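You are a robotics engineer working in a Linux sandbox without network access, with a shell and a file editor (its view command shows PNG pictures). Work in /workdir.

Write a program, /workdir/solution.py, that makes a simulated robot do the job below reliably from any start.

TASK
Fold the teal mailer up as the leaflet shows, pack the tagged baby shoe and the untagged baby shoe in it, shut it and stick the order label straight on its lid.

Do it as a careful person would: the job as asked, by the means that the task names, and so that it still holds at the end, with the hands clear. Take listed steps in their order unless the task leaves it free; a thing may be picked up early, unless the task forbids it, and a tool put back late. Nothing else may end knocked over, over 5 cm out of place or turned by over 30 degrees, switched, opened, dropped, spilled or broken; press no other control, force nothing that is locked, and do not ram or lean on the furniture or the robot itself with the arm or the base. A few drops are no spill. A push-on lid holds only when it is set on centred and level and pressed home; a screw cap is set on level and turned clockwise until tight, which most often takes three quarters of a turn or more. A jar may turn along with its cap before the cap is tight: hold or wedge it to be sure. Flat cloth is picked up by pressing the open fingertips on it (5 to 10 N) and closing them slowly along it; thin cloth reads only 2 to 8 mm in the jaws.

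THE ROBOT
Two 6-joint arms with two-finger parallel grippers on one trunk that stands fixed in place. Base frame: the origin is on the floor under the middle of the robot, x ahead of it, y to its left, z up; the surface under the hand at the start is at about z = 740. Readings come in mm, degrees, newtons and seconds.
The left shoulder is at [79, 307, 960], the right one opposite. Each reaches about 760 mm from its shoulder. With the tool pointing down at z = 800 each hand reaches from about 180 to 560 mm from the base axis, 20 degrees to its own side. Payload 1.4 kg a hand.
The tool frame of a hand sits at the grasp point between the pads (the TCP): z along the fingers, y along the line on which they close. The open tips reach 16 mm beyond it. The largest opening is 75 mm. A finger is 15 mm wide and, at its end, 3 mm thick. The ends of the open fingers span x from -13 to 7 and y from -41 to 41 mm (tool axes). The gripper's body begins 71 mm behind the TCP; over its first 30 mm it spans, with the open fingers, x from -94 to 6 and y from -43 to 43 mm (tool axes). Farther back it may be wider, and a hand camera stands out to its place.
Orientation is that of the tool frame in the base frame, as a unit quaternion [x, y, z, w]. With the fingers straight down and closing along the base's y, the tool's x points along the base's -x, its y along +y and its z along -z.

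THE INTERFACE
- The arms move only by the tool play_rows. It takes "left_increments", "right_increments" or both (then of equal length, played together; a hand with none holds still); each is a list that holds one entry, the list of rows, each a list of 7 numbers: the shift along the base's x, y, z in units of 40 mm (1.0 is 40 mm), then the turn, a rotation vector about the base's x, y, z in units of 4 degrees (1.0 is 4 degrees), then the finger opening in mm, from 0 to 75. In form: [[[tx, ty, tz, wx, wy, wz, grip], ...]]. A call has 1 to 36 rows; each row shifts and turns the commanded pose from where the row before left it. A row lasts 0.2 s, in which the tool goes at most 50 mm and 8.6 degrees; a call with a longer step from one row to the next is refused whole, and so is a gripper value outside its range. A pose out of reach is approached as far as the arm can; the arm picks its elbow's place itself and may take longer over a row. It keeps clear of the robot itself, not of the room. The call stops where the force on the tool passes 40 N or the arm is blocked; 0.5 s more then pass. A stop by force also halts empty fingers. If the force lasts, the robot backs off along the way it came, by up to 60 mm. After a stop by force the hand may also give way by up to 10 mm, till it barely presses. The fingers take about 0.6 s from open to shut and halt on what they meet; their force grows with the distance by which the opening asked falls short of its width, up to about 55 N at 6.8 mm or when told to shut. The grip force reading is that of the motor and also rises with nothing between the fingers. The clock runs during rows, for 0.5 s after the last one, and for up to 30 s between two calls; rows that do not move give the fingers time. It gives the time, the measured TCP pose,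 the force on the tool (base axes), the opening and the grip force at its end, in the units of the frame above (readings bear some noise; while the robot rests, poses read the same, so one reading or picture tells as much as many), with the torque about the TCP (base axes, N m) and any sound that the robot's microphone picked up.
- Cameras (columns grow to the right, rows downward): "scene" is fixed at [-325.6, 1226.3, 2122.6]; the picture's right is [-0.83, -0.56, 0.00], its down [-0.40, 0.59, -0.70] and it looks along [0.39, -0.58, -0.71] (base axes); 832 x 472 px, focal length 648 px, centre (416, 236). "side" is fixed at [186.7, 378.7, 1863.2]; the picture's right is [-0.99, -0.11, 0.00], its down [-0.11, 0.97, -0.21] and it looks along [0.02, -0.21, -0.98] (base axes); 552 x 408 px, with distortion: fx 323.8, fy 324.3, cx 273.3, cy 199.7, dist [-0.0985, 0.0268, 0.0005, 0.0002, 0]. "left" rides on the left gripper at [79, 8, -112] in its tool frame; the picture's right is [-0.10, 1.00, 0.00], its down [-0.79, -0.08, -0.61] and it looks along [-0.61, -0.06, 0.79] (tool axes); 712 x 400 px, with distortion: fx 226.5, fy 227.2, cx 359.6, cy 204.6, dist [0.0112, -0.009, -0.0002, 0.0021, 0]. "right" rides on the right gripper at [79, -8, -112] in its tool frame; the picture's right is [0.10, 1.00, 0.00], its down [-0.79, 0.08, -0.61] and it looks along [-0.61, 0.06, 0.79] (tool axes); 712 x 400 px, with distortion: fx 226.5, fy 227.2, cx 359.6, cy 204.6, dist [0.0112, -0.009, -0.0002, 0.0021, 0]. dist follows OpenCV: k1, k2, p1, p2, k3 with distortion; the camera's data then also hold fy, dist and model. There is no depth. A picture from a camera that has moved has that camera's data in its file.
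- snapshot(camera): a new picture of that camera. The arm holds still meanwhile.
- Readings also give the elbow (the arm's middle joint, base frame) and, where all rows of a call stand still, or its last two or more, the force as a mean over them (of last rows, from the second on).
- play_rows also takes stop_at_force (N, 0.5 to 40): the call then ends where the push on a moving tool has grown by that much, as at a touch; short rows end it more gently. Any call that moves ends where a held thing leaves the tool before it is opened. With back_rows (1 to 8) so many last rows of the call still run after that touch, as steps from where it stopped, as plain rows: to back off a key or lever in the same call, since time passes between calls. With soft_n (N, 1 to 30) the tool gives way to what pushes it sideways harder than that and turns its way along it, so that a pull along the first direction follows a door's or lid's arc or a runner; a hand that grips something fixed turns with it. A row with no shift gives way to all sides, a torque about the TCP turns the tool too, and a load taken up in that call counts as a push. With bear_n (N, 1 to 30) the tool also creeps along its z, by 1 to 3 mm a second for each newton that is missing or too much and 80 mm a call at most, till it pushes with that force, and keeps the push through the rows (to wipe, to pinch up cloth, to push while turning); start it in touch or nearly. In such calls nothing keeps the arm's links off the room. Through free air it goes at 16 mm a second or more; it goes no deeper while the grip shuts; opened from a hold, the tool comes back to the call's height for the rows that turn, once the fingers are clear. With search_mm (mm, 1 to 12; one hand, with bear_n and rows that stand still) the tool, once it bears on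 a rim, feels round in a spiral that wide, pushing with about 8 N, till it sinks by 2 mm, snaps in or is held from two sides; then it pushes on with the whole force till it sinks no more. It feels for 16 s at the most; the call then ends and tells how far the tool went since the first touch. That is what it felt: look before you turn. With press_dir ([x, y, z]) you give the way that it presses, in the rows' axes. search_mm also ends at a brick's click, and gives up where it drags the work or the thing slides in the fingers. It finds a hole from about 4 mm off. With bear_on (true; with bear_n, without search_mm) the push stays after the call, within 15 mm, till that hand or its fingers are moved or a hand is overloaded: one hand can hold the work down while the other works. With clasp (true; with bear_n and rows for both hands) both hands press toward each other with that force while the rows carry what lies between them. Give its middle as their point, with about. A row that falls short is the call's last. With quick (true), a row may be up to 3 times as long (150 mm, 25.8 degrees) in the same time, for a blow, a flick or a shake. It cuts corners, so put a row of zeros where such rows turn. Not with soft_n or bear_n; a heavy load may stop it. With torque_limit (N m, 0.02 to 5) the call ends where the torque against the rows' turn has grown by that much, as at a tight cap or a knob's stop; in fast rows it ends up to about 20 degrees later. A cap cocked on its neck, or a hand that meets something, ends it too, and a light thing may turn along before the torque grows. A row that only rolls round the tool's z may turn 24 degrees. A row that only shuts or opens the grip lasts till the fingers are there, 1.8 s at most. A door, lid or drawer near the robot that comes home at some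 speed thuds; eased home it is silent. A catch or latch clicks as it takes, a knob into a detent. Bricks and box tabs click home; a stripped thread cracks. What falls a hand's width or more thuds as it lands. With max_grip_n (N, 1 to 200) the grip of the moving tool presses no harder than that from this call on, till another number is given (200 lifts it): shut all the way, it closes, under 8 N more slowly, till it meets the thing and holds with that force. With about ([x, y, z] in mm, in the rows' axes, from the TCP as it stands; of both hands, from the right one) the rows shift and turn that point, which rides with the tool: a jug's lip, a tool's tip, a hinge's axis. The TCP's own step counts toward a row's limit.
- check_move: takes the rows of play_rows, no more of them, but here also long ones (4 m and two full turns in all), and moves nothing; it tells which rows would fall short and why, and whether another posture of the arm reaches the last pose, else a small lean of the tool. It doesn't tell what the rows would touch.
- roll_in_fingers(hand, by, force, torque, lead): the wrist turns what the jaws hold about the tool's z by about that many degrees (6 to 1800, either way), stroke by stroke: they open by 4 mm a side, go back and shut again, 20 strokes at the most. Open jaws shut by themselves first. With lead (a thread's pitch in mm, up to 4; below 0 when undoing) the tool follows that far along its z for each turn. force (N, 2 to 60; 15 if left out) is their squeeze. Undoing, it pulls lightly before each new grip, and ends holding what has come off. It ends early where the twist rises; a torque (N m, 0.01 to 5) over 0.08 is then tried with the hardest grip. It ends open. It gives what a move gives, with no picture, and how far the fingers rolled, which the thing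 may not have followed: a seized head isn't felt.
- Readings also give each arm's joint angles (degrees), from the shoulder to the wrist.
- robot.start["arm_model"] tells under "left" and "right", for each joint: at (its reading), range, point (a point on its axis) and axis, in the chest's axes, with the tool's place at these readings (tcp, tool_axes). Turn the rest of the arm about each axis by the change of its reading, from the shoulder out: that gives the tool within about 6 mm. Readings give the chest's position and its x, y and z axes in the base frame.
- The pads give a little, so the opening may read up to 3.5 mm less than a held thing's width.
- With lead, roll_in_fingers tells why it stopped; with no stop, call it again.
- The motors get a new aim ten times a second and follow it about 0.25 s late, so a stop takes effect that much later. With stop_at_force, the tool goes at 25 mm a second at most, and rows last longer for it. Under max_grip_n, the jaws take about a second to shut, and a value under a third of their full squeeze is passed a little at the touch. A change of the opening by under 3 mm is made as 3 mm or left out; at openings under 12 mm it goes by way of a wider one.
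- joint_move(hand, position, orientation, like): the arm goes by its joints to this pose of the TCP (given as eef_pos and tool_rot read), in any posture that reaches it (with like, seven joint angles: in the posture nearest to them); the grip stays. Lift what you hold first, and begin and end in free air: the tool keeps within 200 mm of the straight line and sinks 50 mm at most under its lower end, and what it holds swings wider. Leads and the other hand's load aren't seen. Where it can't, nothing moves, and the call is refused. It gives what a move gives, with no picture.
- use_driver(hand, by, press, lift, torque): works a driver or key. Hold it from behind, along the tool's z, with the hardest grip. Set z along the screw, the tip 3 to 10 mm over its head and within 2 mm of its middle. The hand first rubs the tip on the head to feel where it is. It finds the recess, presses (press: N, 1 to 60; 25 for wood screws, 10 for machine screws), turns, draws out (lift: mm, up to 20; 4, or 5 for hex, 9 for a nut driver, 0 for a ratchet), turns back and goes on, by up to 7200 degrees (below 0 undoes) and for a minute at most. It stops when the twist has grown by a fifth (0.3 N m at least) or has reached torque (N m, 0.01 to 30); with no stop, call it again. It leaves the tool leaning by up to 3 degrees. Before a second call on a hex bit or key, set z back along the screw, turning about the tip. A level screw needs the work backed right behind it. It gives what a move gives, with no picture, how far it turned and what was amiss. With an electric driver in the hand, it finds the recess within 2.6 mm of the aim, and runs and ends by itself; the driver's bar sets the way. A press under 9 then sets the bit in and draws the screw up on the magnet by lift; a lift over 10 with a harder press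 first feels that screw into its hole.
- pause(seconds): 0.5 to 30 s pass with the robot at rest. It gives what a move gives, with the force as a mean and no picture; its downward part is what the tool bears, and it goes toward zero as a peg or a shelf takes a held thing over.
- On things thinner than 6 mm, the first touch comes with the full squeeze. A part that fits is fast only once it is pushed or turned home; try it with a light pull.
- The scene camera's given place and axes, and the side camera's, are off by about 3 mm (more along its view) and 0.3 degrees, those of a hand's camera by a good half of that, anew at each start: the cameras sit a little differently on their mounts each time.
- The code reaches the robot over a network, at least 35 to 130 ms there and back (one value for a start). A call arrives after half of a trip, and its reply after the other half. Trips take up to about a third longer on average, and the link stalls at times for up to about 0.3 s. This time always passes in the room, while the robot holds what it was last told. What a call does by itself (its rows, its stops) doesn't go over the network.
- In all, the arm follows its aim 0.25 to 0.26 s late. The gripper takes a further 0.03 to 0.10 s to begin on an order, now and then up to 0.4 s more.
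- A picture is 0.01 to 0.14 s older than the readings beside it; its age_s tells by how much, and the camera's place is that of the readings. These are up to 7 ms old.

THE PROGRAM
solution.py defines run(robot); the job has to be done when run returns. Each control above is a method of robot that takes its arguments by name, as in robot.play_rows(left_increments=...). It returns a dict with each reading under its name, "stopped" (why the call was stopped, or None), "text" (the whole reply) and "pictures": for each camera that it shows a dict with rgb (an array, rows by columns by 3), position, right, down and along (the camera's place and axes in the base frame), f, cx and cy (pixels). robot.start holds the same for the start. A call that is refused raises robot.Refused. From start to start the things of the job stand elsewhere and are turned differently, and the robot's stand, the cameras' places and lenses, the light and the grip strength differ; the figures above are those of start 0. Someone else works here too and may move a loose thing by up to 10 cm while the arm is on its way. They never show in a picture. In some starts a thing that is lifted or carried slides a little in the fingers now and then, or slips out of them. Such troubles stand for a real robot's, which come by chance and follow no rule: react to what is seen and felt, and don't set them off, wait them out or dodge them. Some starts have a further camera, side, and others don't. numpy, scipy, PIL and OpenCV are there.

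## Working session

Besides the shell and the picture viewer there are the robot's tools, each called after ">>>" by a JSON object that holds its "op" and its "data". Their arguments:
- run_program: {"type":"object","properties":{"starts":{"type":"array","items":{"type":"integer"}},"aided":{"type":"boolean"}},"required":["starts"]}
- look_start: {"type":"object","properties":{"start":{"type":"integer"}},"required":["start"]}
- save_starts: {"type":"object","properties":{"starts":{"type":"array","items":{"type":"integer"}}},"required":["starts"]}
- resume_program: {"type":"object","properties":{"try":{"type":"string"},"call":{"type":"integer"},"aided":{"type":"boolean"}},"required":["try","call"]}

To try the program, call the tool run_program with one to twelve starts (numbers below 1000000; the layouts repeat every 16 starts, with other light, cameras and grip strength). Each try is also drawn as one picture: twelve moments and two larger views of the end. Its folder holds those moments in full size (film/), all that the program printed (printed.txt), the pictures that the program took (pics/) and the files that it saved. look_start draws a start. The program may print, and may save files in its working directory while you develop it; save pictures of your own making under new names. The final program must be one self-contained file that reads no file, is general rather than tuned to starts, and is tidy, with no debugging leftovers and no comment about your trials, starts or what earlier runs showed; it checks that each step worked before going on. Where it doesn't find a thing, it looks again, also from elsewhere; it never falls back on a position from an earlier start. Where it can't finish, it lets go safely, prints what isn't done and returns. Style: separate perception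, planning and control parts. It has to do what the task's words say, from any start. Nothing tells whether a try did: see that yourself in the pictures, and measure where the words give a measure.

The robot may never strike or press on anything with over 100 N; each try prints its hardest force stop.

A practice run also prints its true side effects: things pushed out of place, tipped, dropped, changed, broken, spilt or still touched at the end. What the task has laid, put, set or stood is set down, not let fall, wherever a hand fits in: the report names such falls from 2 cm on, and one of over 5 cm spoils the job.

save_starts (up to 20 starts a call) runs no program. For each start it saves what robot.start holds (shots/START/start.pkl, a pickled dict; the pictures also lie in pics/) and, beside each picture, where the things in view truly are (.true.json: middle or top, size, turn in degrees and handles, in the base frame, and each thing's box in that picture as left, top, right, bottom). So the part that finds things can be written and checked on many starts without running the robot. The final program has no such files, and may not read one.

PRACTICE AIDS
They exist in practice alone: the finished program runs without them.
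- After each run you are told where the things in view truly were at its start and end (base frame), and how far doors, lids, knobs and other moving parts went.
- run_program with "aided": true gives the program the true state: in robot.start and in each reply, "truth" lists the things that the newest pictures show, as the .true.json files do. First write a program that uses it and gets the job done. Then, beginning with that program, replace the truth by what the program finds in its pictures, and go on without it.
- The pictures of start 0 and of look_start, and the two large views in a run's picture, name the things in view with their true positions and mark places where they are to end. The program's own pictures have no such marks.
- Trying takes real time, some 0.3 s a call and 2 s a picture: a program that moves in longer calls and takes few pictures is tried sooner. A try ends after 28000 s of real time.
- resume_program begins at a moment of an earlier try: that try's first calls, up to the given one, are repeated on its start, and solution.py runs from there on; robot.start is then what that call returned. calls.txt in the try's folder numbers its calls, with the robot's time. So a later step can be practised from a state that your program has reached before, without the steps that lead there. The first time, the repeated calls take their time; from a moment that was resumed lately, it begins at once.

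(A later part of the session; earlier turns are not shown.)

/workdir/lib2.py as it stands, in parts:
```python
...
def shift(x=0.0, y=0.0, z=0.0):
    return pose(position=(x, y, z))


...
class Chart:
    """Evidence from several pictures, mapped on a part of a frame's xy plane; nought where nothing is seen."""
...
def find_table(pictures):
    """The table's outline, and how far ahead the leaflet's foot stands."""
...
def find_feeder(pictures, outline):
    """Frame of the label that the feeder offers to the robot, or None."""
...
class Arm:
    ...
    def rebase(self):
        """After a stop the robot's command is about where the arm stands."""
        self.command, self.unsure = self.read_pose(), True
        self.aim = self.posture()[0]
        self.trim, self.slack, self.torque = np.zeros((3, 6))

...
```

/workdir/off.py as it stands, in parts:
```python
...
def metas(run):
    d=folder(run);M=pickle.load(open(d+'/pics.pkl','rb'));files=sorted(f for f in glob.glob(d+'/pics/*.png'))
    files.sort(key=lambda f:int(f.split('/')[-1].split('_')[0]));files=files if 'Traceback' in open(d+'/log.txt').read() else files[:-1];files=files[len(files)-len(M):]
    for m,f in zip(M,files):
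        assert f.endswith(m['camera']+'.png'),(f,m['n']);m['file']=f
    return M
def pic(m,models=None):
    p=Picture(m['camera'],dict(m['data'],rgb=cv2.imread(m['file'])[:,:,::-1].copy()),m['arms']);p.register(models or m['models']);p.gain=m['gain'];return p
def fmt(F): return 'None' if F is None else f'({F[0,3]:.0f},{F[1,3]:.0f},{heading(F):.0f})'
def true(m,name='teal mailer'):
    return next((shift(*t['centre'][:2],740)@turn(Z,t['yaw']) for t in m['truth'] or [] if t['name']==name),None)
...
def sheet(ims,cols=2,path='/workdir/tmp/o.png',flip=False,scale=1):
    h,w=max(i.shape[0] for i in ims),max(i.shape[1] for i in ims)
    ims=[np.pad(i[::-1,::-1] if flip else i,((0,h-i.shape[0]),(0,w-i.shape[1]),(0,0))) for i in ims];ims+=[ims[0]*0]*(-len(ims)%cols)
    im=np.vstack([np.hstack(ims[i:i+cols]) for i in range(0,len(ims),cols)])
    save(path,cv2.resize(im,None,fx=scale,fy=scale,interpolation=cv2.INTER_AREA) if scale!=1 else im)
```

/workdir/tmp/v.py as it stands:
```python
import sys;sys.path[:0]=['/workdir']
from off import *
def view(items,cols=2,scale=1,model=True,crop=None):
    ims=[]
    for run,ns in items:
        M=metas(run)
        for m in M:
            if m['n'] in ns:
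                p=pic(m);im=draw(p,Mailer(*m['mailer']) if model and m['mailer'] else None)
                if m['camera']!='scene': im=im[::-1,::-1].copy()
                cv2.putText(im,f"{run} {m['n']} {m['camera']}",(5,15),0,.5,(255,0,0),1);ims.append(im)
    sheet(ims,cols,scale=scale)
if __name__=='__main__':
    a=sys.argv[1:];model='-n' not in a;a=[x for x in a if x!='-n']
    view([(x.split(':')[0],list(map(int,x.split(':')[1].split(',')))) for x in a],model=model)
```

```bash
cd /workdir; grep -E "stances|room" runs/091_start74/log.txt; awk '$1>=291 && $1<=308' runs/091_start74/trace.txt | cut -c1-210; sed -n '/^class OuterWall/,/^class Uprights/p' src/d_recipes.py; sed -n '/^def on_inner_wall/,/^class OuterWall/p' src/d_recipes.py; sed -n 125,142p src/d_recipes.py; python3 tmp/v.py 091_start74:294,297,302,308
```

```text
  room: front 144.0 leaflet 630.0 label (445,-165,-117) 815 shoes (236,440,96) (376,400,144) | true (378,406,150) (236,445,-88) (445,-165,-117) (481,-184,-117)
  stances (380,60,3)=3 left None
  stances (380,60,3)=3 (335,90,-80)=23 (380,180,-90)=0 (360,160,-87)=4 left None
292 t620 raise_outer_wall:2616/raise_edge:2548/approach:2349/travel:2323 L goal[-220.   -8.   60.] d[-0.5 -2.7  1. ] f[-0. -1.  0.] w0.0
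293 t626 raise_outer_wall:2616/raise_edge:2548/approach:2352/travel:2323 R goal[ 25. -30.  47.] d[ 1.1 -0.2 -2.6] f[-0. -0.  1.] w0.0
296 t630 raise_outer_wall:2616/raise_edge:2548/approach:2356/bear_down:2360 R goal[ 25. -30.   2.] d[ 3.6 -2.4 -4.2] f[ 1. -1. 16.] w0.0
298 t632 raise_outer_wall:2616/raise_edge:2552 R goal[ 25. -30.   2.] d[ 1.9 -3.5 -4. ] f[ 1.  0. 17.] w0.0
299 t636 raise_outer_wall:2616/raise_edge:2554 L goal[-208.   -8.    0.] d[-1.6 -1.6  0.1] f[-5.  2.  4.] w0.0 | R(idle) goal[ 25. -30.   2.] d[ 1.9 -3.6 -4.1] f[ 2. -0. 16.] w0.0
300 t641 raise_outer_wall:2616/raise_edge:2557 L goal[-220.   -8.   60.] d[ 3.   0.3 -0.2] f[-0.  1. -1.] w0.0 | R(idle) goal[ 25. -30.   2.] d[ 1.8 -3.6 -4.1] f[ 3. -0. 16.] w0.0
301 t642 raise_outer_wall:2616/raise_edge:2558 R goal[ 25. -30.   2.] d[ 2.  -4.  -4.3] f[ 1. -1. 16.] w0.0
303 t647 raise_outer_wall:2618 L goal[-143.   -8.   70.] d[-1.9 -0.7 -0.7] f[ 1.  2. -1.] w0.8 | R(idle) goal[ 26. -30.   2.] d[ 2.1 -3.7 -4.3] f[ 3. -0. 17.] w0.0
304 t648 raise_outer_wall:2619/pinch:2541/grip:2245 L goal[-143.   -8.   70.] d[-1.9 -1.  -0.7] f[ 1.  1. -1.] w0.8 | R(idle) goal[ 26. -30.   2.] d[ 2.2 -3.5 -4.3] f[ 0. -0. 16.] w0.0
305 t653 raise_outer_wall:2621 L goal[-136.   -8.   91.] d[-5.5 -1.3 -1.1] f[-1. -2.  1.] w1.0 | R(idle) goal[ 26. -30.   2.] d[ 2.  -3.9 -4.3] f[ 1. -0. 17.] w0.0
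306 t654 raise_outer_wall:2622/grip:2245 L goal[-136.   -8.   91.] d[-1.8 -0.8 -1. ] f[ 1. -1.  1.] w29.9 | R(idle) goal[ 26. -30.   2.] d[ 2.1 -3.7 -4.3] f[ 2. -2. 18.] w0.0
307 t656 raise_outer_wall:2623 L goal[-165.  -75.  135.] d[ 0.2  1.6 -0.4] f[-0.  2.  0.] w29.9 | R(idle) goal[ 26. -30.   2.] d[ 2.  -3.7 -4.3] f[ 2. -1. 17.] w0.0
class OuterWall(Flap):
    """The side panel is taken up by its edge, pinched, and pulled far over once, so that it stays steep."""

    TOP, MOST_LEAN, ENOUGH, Y_AT = 42.0, 26.0, 6.0, -8.0

    def __init__(self, hand):
        holder = {"right": Press(Bench("left"), attitude(30, 0, 90), (25, -5), 16),
                  "left": Press(Bench("right"), attitude(15), (25, -30), 16)}[hand]
        super().__init__(f"{hand} outer", Bench(hand), holder, (146.2, self.Y_AT), (1, 0), INNER_END - 146.2, 1.2)
        self.doubtful = {self.name: (-3, 75), f"{hand} inner": (-6, 45)}
        self.prised = {self.name: 3, f"{hand} top": 4, f"{hand} inner": 4}
        self.result = {f"{hand} outer": 56, f"{hand} top": 3, f"{hand} inner": -2}
        self.viewpoint = self.bench.way(attitude(20), TIP, (165, -75, 135), 30)

    def slope(self, mailer):
        return np.dot(side_shape(mailer, self.hand), (1, 2))

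    def hinge_at(self, slope):
        """The outer wall takes a share of the slope and lifts the creases above it."""
        return (SIDE_X, self.Y_AT, 0) + (self.hinge[0] - SIDE_X) * ray(0.3 * max(slope, 0))

    def astride(self, target, opening, lean=10.0, push=(0, 0, 0)):
        return self.bench.way(attitude(lean), (0, -opening / 2, 0), target, opening, push)

    def rim(self, outer, rolled):
        """The inner wall's edge, or as near to it as the pads get."""
        return np.maximum(on_inner_wall(outer, rolled, 57, self.Y_AT), (-np.inf, -np.inf, 18))

    def reaching(self, *shape):
        return [self.astride(self.rim(*shape) + offset, 45) for offset in ((13, 0, 30), (11, 0, 0))]

    def gathering(self, outer, rolled):
        """One finger pushes the edge up and the jaws shut on it."""
        stages = ((2, 12, 45, 10, 0.2), (6, 20, 45, 10, 0.4), (14, 27, 32, 6, 0.6), (25, 31, 16, 3, 0.6))
        ways = [self.astride(self.rim(outer, rolled), 45, 10, -X)]
        for low, more, opening, lean, force in stages:
            slope, low = low + 2 * more, max(low, outer)
            if slope > outer + 2 * rolled:
                ways.append(self.astride(self.rim(low, (slope - low) / 2), opening, lean,
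                                         force * ray(slope + 90) - ray(slope) * lean / 10))
        return ways + [self.pinch(max(outer, 25), (87 - max(outer, 25)) / 2)]

    def pinch(self, outer, rolled, share=1.0):
        return self.bench.way(attitude(90 - outer - 2 * rolled), np.zeros(3),
                              on_inner_wall(outer, rolled, 57, self.Y_AT), 0,
                              share * crease_moment(outer, 2) / WALL_H * ray(outer + 90))

    def raising(self, outer):
        stages = ((40, 23), (55, 15), (70, 7), (88, -3, 1.2), (104, -12, 1.5), *[(118, -19, 1.8)] * 3, (90, -8, 0.6),
                  (60, 1, 0))
        return [self.pinch(*stage) for stage in stages if stage[0] > min(outer, 59)]

    def ways(self):
        return super().ways() + by(self.hand, self.reaching(0, 0) + self.raising(0)[::2] + [self.viewpoint])


class Uprights:
def on_inner_wall(outer, rolled, radius, y):
    """A point of the inner wall, for the outer wall's angle and that of each of the two creases above it."""
    return ((SIDE_X, y, CARD / 2) + (TOP_X - SIDE_X) * ray(outer) + (INNER_X - TOP_X) * ray(outer + rolled)
            + radius * ray(outer + 2 * rolled))


def side_shape(mailer, hand):
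    """The outer wall's angle and the mean of the two creases above it."""
    return mailer.folds[f"{hand} outer"], (mailer.folds[f"{hand} top"] + mailer.folds[f"{hand} inner"]) / 2


class OuterWall(Flap):
    def catching(self, overhangs, attempt):
        """Each new attempt bears a little harder on the table."""
        if overhangs:
            return [self.prise(self.length, -5, self.grip)]
        return [self.prise(self.length, 0, 1.5 * self.grip + attempt, -5 - attempt),
                self.prise(self.length, 0, self.grip, -1 - attempt)]

    def lifting(self, radius):
        ways = [self.prise(radius, angle, self.grip, crease_moment(angle, self.stiffness) / self.length)
                for angle in np.linspace(0, self.TOP, 7)]
        return ways + ways[-1:]

    def leaving(self, radius):
        return [self.prise(radius + 2, self.TOP), self.prise(radius + 16, self.TOP - 8), self.hover]

    def ways(self):
        return self.holder.ways() + by(self.hand, [self.hover, self.landing(False)[0], *self.lifting(self.length)[::3]])
```

View /workdir/tmp/o.png

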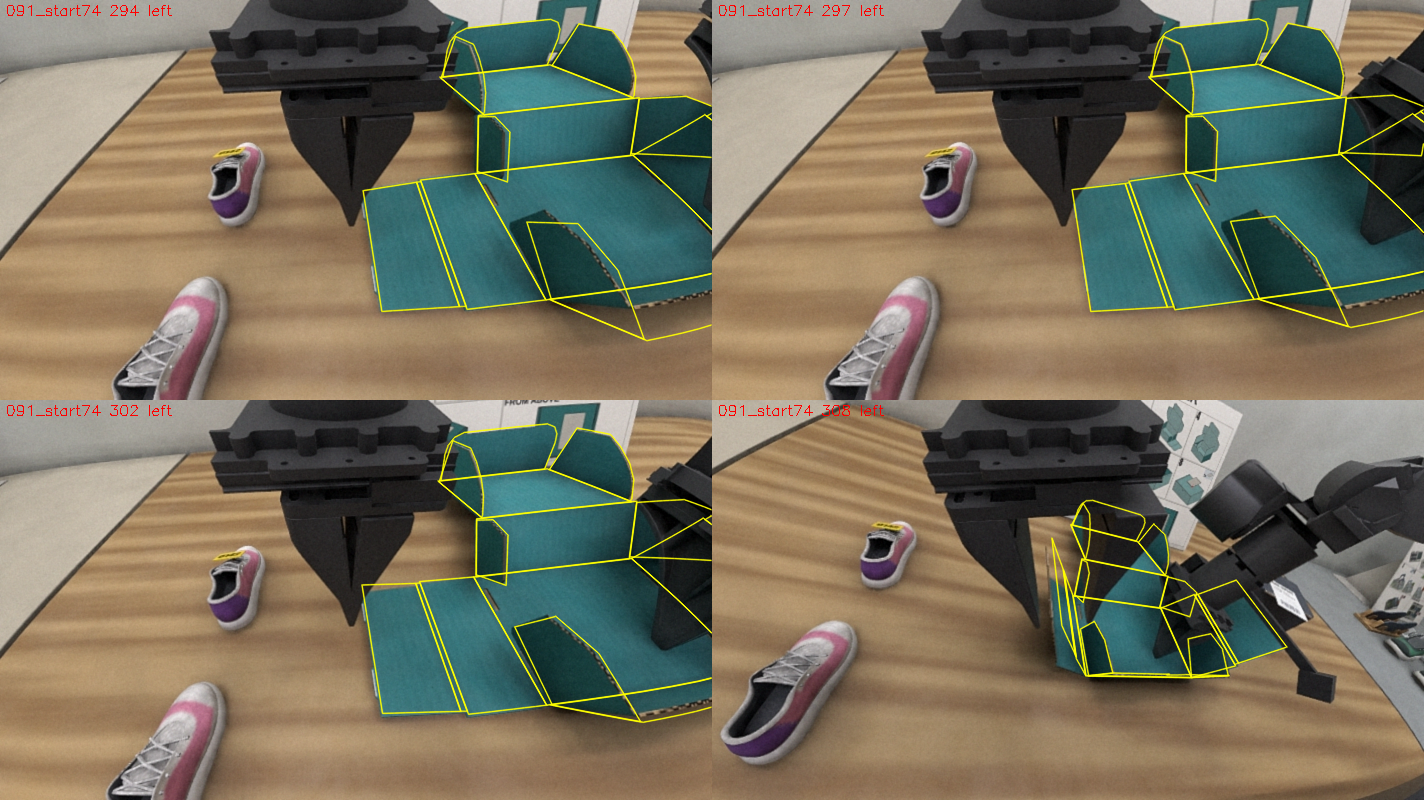

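```bash
cd /workdir
cat > tmp/fd.py <<'E'
import sys;sys.path[:0]=['/workdir']
from off import *
import lib2
def survey(run):
    M=metas(run);S=[m for m in M if 'survey' in m['step']];E=[m for m in M if m['step']=='calibrate the arms']
    models=S[0]['models'];P=[pic(m) for m in S[:5]];Ep=[pic(m,models) for m in E]
    for p in Ep: p.gain=next(q.gain for q in P if q.camera==p.camera)
    T=next((true(m,'order label') for m in M if true(m,'order label') is not None),None)
    return P,Ep,T
if __name__=='__main__':
    ims=[]
    for run in sys.argv[1:]:
        P,E,T=survey(run);outline,foot=find_table(P+E)
        ch=Chart(P,feeder_evidence,shift(z=815),(T[0,3]-150,T[0,3]+200,T[1,3]-175,T[1,3]+175),1.0)
        im=np.clip(128+127*ch.values,0,255).astype(np.uint8);ims.append(np.dstack([im]*3))
        for p in P[:2]+P[4:]:
            c=np.dstack([Chart([p],lambda *a,i=i:p.rgb[...,i].astype(np.float32),shift(z=815),(T[0,3]-150,T[0,3]+200,T[1,3]-175,T[1,3]+175),1.0).values for i in range(3)])
            ims.append(np.clip(c,0,255).astype(np.uint8))
        print(run,fmt(T),fmt(find_feeder(P,outline)))
    sheet(ims,4)
E
python3 tmp/fd.py 091_start48 091_start64 091_start79 091_start78
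```

```text
091_start48 (259,-203,-98) None
091_start64 (259,-203,-98) (276,-188,-15)
091_start79 (431,-416,-56) None
091_start78 (445,-402,-97) (449,-405,-98)
```

View /workdir/tmp/o.png

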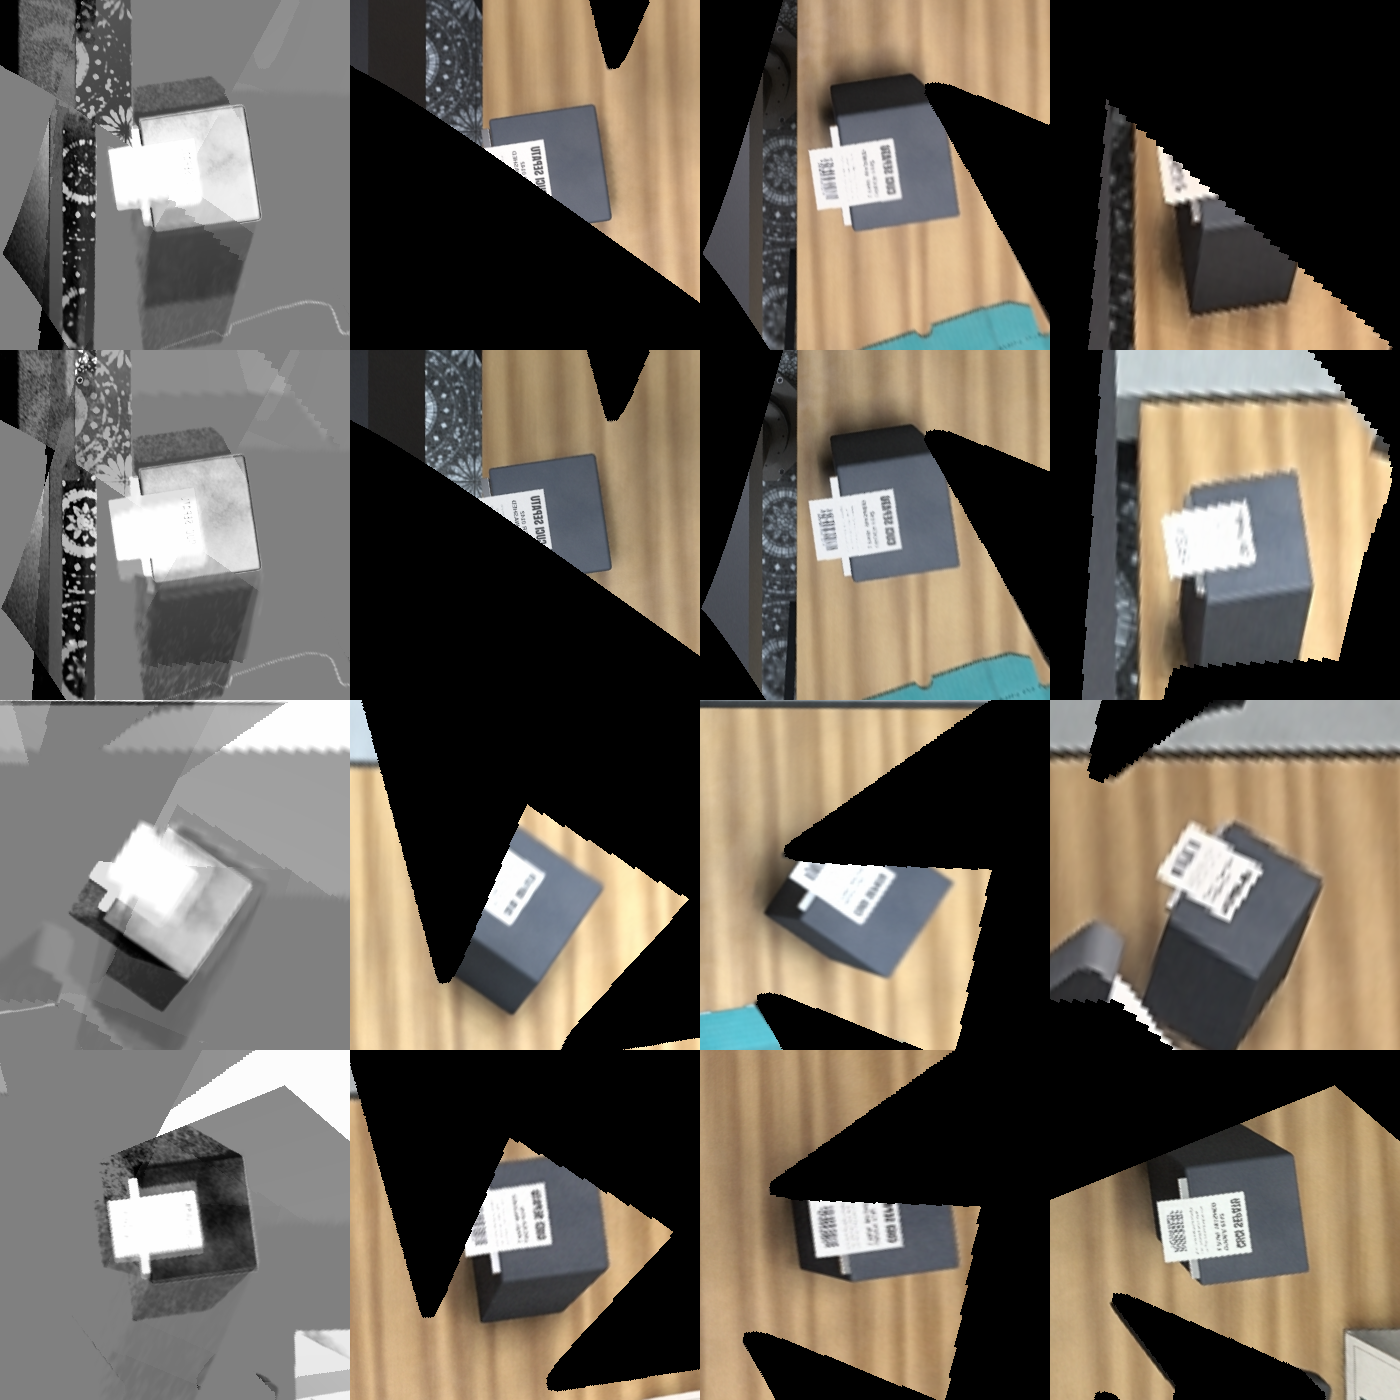

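```bash
cd /workdir; ls; wc -l src/*; cat tmp/fd.py; cat tmp/rawpic.py; cat off.py
```

```text
__pycache__
build.py
dev.py
dry.py
dry2.py
dryall.sh
ed.py
ex.py
flat.py
harness.py
kin.py
lg.sh
lib.py
lib2.py
lib_old.py
off.py
pics
runs
shots
show.py
smoke.py
solution.py
src
src_bak_0120
src_bak_0240
src_old
start0
tmp
util.py
   346 src/a_geometry.py
   121 src/b_mailer.py
   623 src/c_perception.py
   579 src/d_recipes.py
   393 src/d_routes.py
   312 src/e_control.py
   563 src/f_job.py
  2937 total
import sys;sys.path[:0]=['/workdir']
from off import *
import lib2
def survey(run):
    M=metas(run);S=[m for m in M if 'survey' in m['step']];E=[m for m in M if m['step']=='calibrate the arms']
    models=S[0]['models'];P=[pic(m) for m in S[:5]];Ep=[pic(m,models) for m in E]
    for p in Ep: p.gain=next(q.gain for q in P if q.camera==p.camera)
    T=next((true(m,'order label') for m in M if true(m,'order label') is not None),None)
    return P,Ep,T
if __name__=='__main__':
    ims=[]
    for run in sys.argv[1:]:
        P,E,T=survey(run);outline,foot=find_table(P+E)
        ch=Chart(P,feeder_evidence,shift(z=815),(T[0,3]-150,T[0,3]+200,T[1,3]-175,T[1,3]+175),1.0)
        im=np.clip(128+127*ch.values,0,255).astype(np.uint8);ims.append(np.dstack([im]*3))
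        for p in P[:2]+P[4:]:
            c=np.dstack([Chart([p],lambda *a,i=i:p.rgb[...,i].astype(np.float32),shift(z=815),(T[0,3]-150,T[0,3]+200,T[1,3]-175,T[1,3]+175),1.0).values for i in range(3)])
            ims.append(np.clip(c,0,255).astype(np.uint8))
        print(run,fmt(T),fmt(find_feeder(P,outline)))
    sheet(ims,4)
from st import *
import json,glob,os
from util import load as load_start
def rawpics(run,ns):
    st=load_start(0);arms={h:Arm(h,st) for h in HANDS};models={h:a.model for h,a in arms.items()};out=[]
    for n in ns:
        for f in sorted(glob.glob(f'/workdir/runs/{run}/pics/{n:03d}_*.png')):
            cam=f[:-4].split('_')[-1];j=json.load(open(f[:-4]+'.json'));j['rgb']=cv2.imread(f)[...,::-1].copy()
            p=Picture(cam,j,{})
            A={}
            for h in HANDS:
                q=inverse(h,p.pose@invert(models[h].mount) if h==cam else rest_way(h).tool);A[h]=((q,gravity_torque(h,q),0*q),75)
            p.arms=A;p.register(models);g=white_balance(p)
            if g is not None:p.gain=g
            out.append(p)
    for cam in HANDS:
        gs=[p.gain for p in out if p.camera==cam and (p.gain!=1).any()]
        for p in out:
            if p.camera==cam and gs: p.gain=np.median(gs,axis=0)
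    return out
if __name__=='__main__':
    P=rawpics('090_start48',[47,51,54,58,59]);E=rawpics('090_start48',[2,6,9,13,17,21,27,30,34,38,41,43])
    outline,foot=find_table(P+E);print(outline,foot)
    L=find_feeder(P,outline);print(L[:3,3],heading(L))
    d=load('087_start32',11);M=d['mailer'];models=d['rig'].models;room=Room(outline,foot,L,d['room'].shoes)
    S=plan_stances(EARS+OUTER_WALLS+INNER_WALLS+[Packing(room.shoes)],M,FACING_AWAY,room,models)
    for k,s in S.items(): print(k,s.frame[:2,3],round(heading(s.frame)),round(s.least),len(s.ways),round(s.cost(planar(467,-35,-89))))
    r=plan_route(M,S[EARS[0].name].frame,room);print([(F[:2,3],round(heading(F))) for F in r])
    h,w,fr=plan_carry(M,r,room,models);print(h,[(F[:2,3],round(heading(F))) for F in fr])
"""offline access to the pictures of a harness run"""
import sys,glob,pickle,json,copy
sys.path.insert(0,'/workdir')
from lib2 import *
from util import save
np.set_printoptions(suppress=True,precision=1,linewidth=200)
def folder(run): return glob.glob(f'/workdir/runs/{run}*')[0]
def metas(run):
    d=folder(run);M=pickle.load(open(d+'/pics.pkl','rb'));files=sorted(f for f in glob.glob(d+'/pics/*.png'))
    files.sort(key=lambda f:int(f.split('/')[-1].split('_')[0]));files=files if 'Traceback' in open(d+'/log.txt').read() else files[:-1];files=files[len(files)-len(M):]
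    for m,f in zip(M,files):
        assert f.endswith(m['camera']+'.png'),(f,m['n']);m['file']=f
    return M
def pic(m,models=None):
    p=Picture(m['camera'],dict(m['data'],rgb=cv2.imread(m['file'])[:,:,::-1].copy()),m['arms']);p.register(models or m['models']);p.gain=m['gain'];return p
def fmt(F): return 'None' if F is None else f'({F[0,3]:.0f},{F[1,3]:.0f},{heading(F):.0f})'
def true(m,name='teal mailer'):
    return next((shift(*t['centre'][:2],740)@turn(Z,t['yaw']) for t in m['truth'] or [] if t['name']==name),None)
def draw(p,mailer=None,polys=(),hid=False):
    im=p.rgb.copy()
    if hid: im[p.hidden]=im[p.hidden]//2+np.array([90,0,0],np.uint8)
    for poly in ([] if mailer is None else mailer.polygons())+list(polys):
        pts=np.vstack([np.linspace(a,b,8) for a,b in zip(poly,np.roll(poly,-1,0))]);ok=(pts-p.pose[:3,3])@p.pose[:3,2]>15
        px=p.project(pts)
        for a,b,o in zip(px,np.roll(px,-1,0),ok&np.roll(ok,-1)):
            if o and np.abs([a,b]).max()<3000: cv2.line(im,tuple((a*8).astype(int)),tuple((b*8).astype(int)),(255,255,0),1,cv2.LINE_AA,3)
    return im
def sheet(ims,cols=2,path='/workdir/tmp/o.png',flip=False,scale=1):
    h,w=max(i.shape[0] for i in ims),max(i.shape[1] for i in ims)
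    ims=[np.pad(i[::-1,::-1] if flip else i,((0,h-i.shape[0]),(0,w-i.shape[1]),(0,0))) for i in ims];ims+=[ims[0]*0]*(-len(ims)%cols)
    im=np.vstack([np.hstack(ims[i:i+cols]) for i in range(0,len(ims),cols)])
    save(path,cv2.resize(im,None,fx=scale,fy=scale,interpolation=cv2.INTER_AREA) if scale!=1 else im)
```

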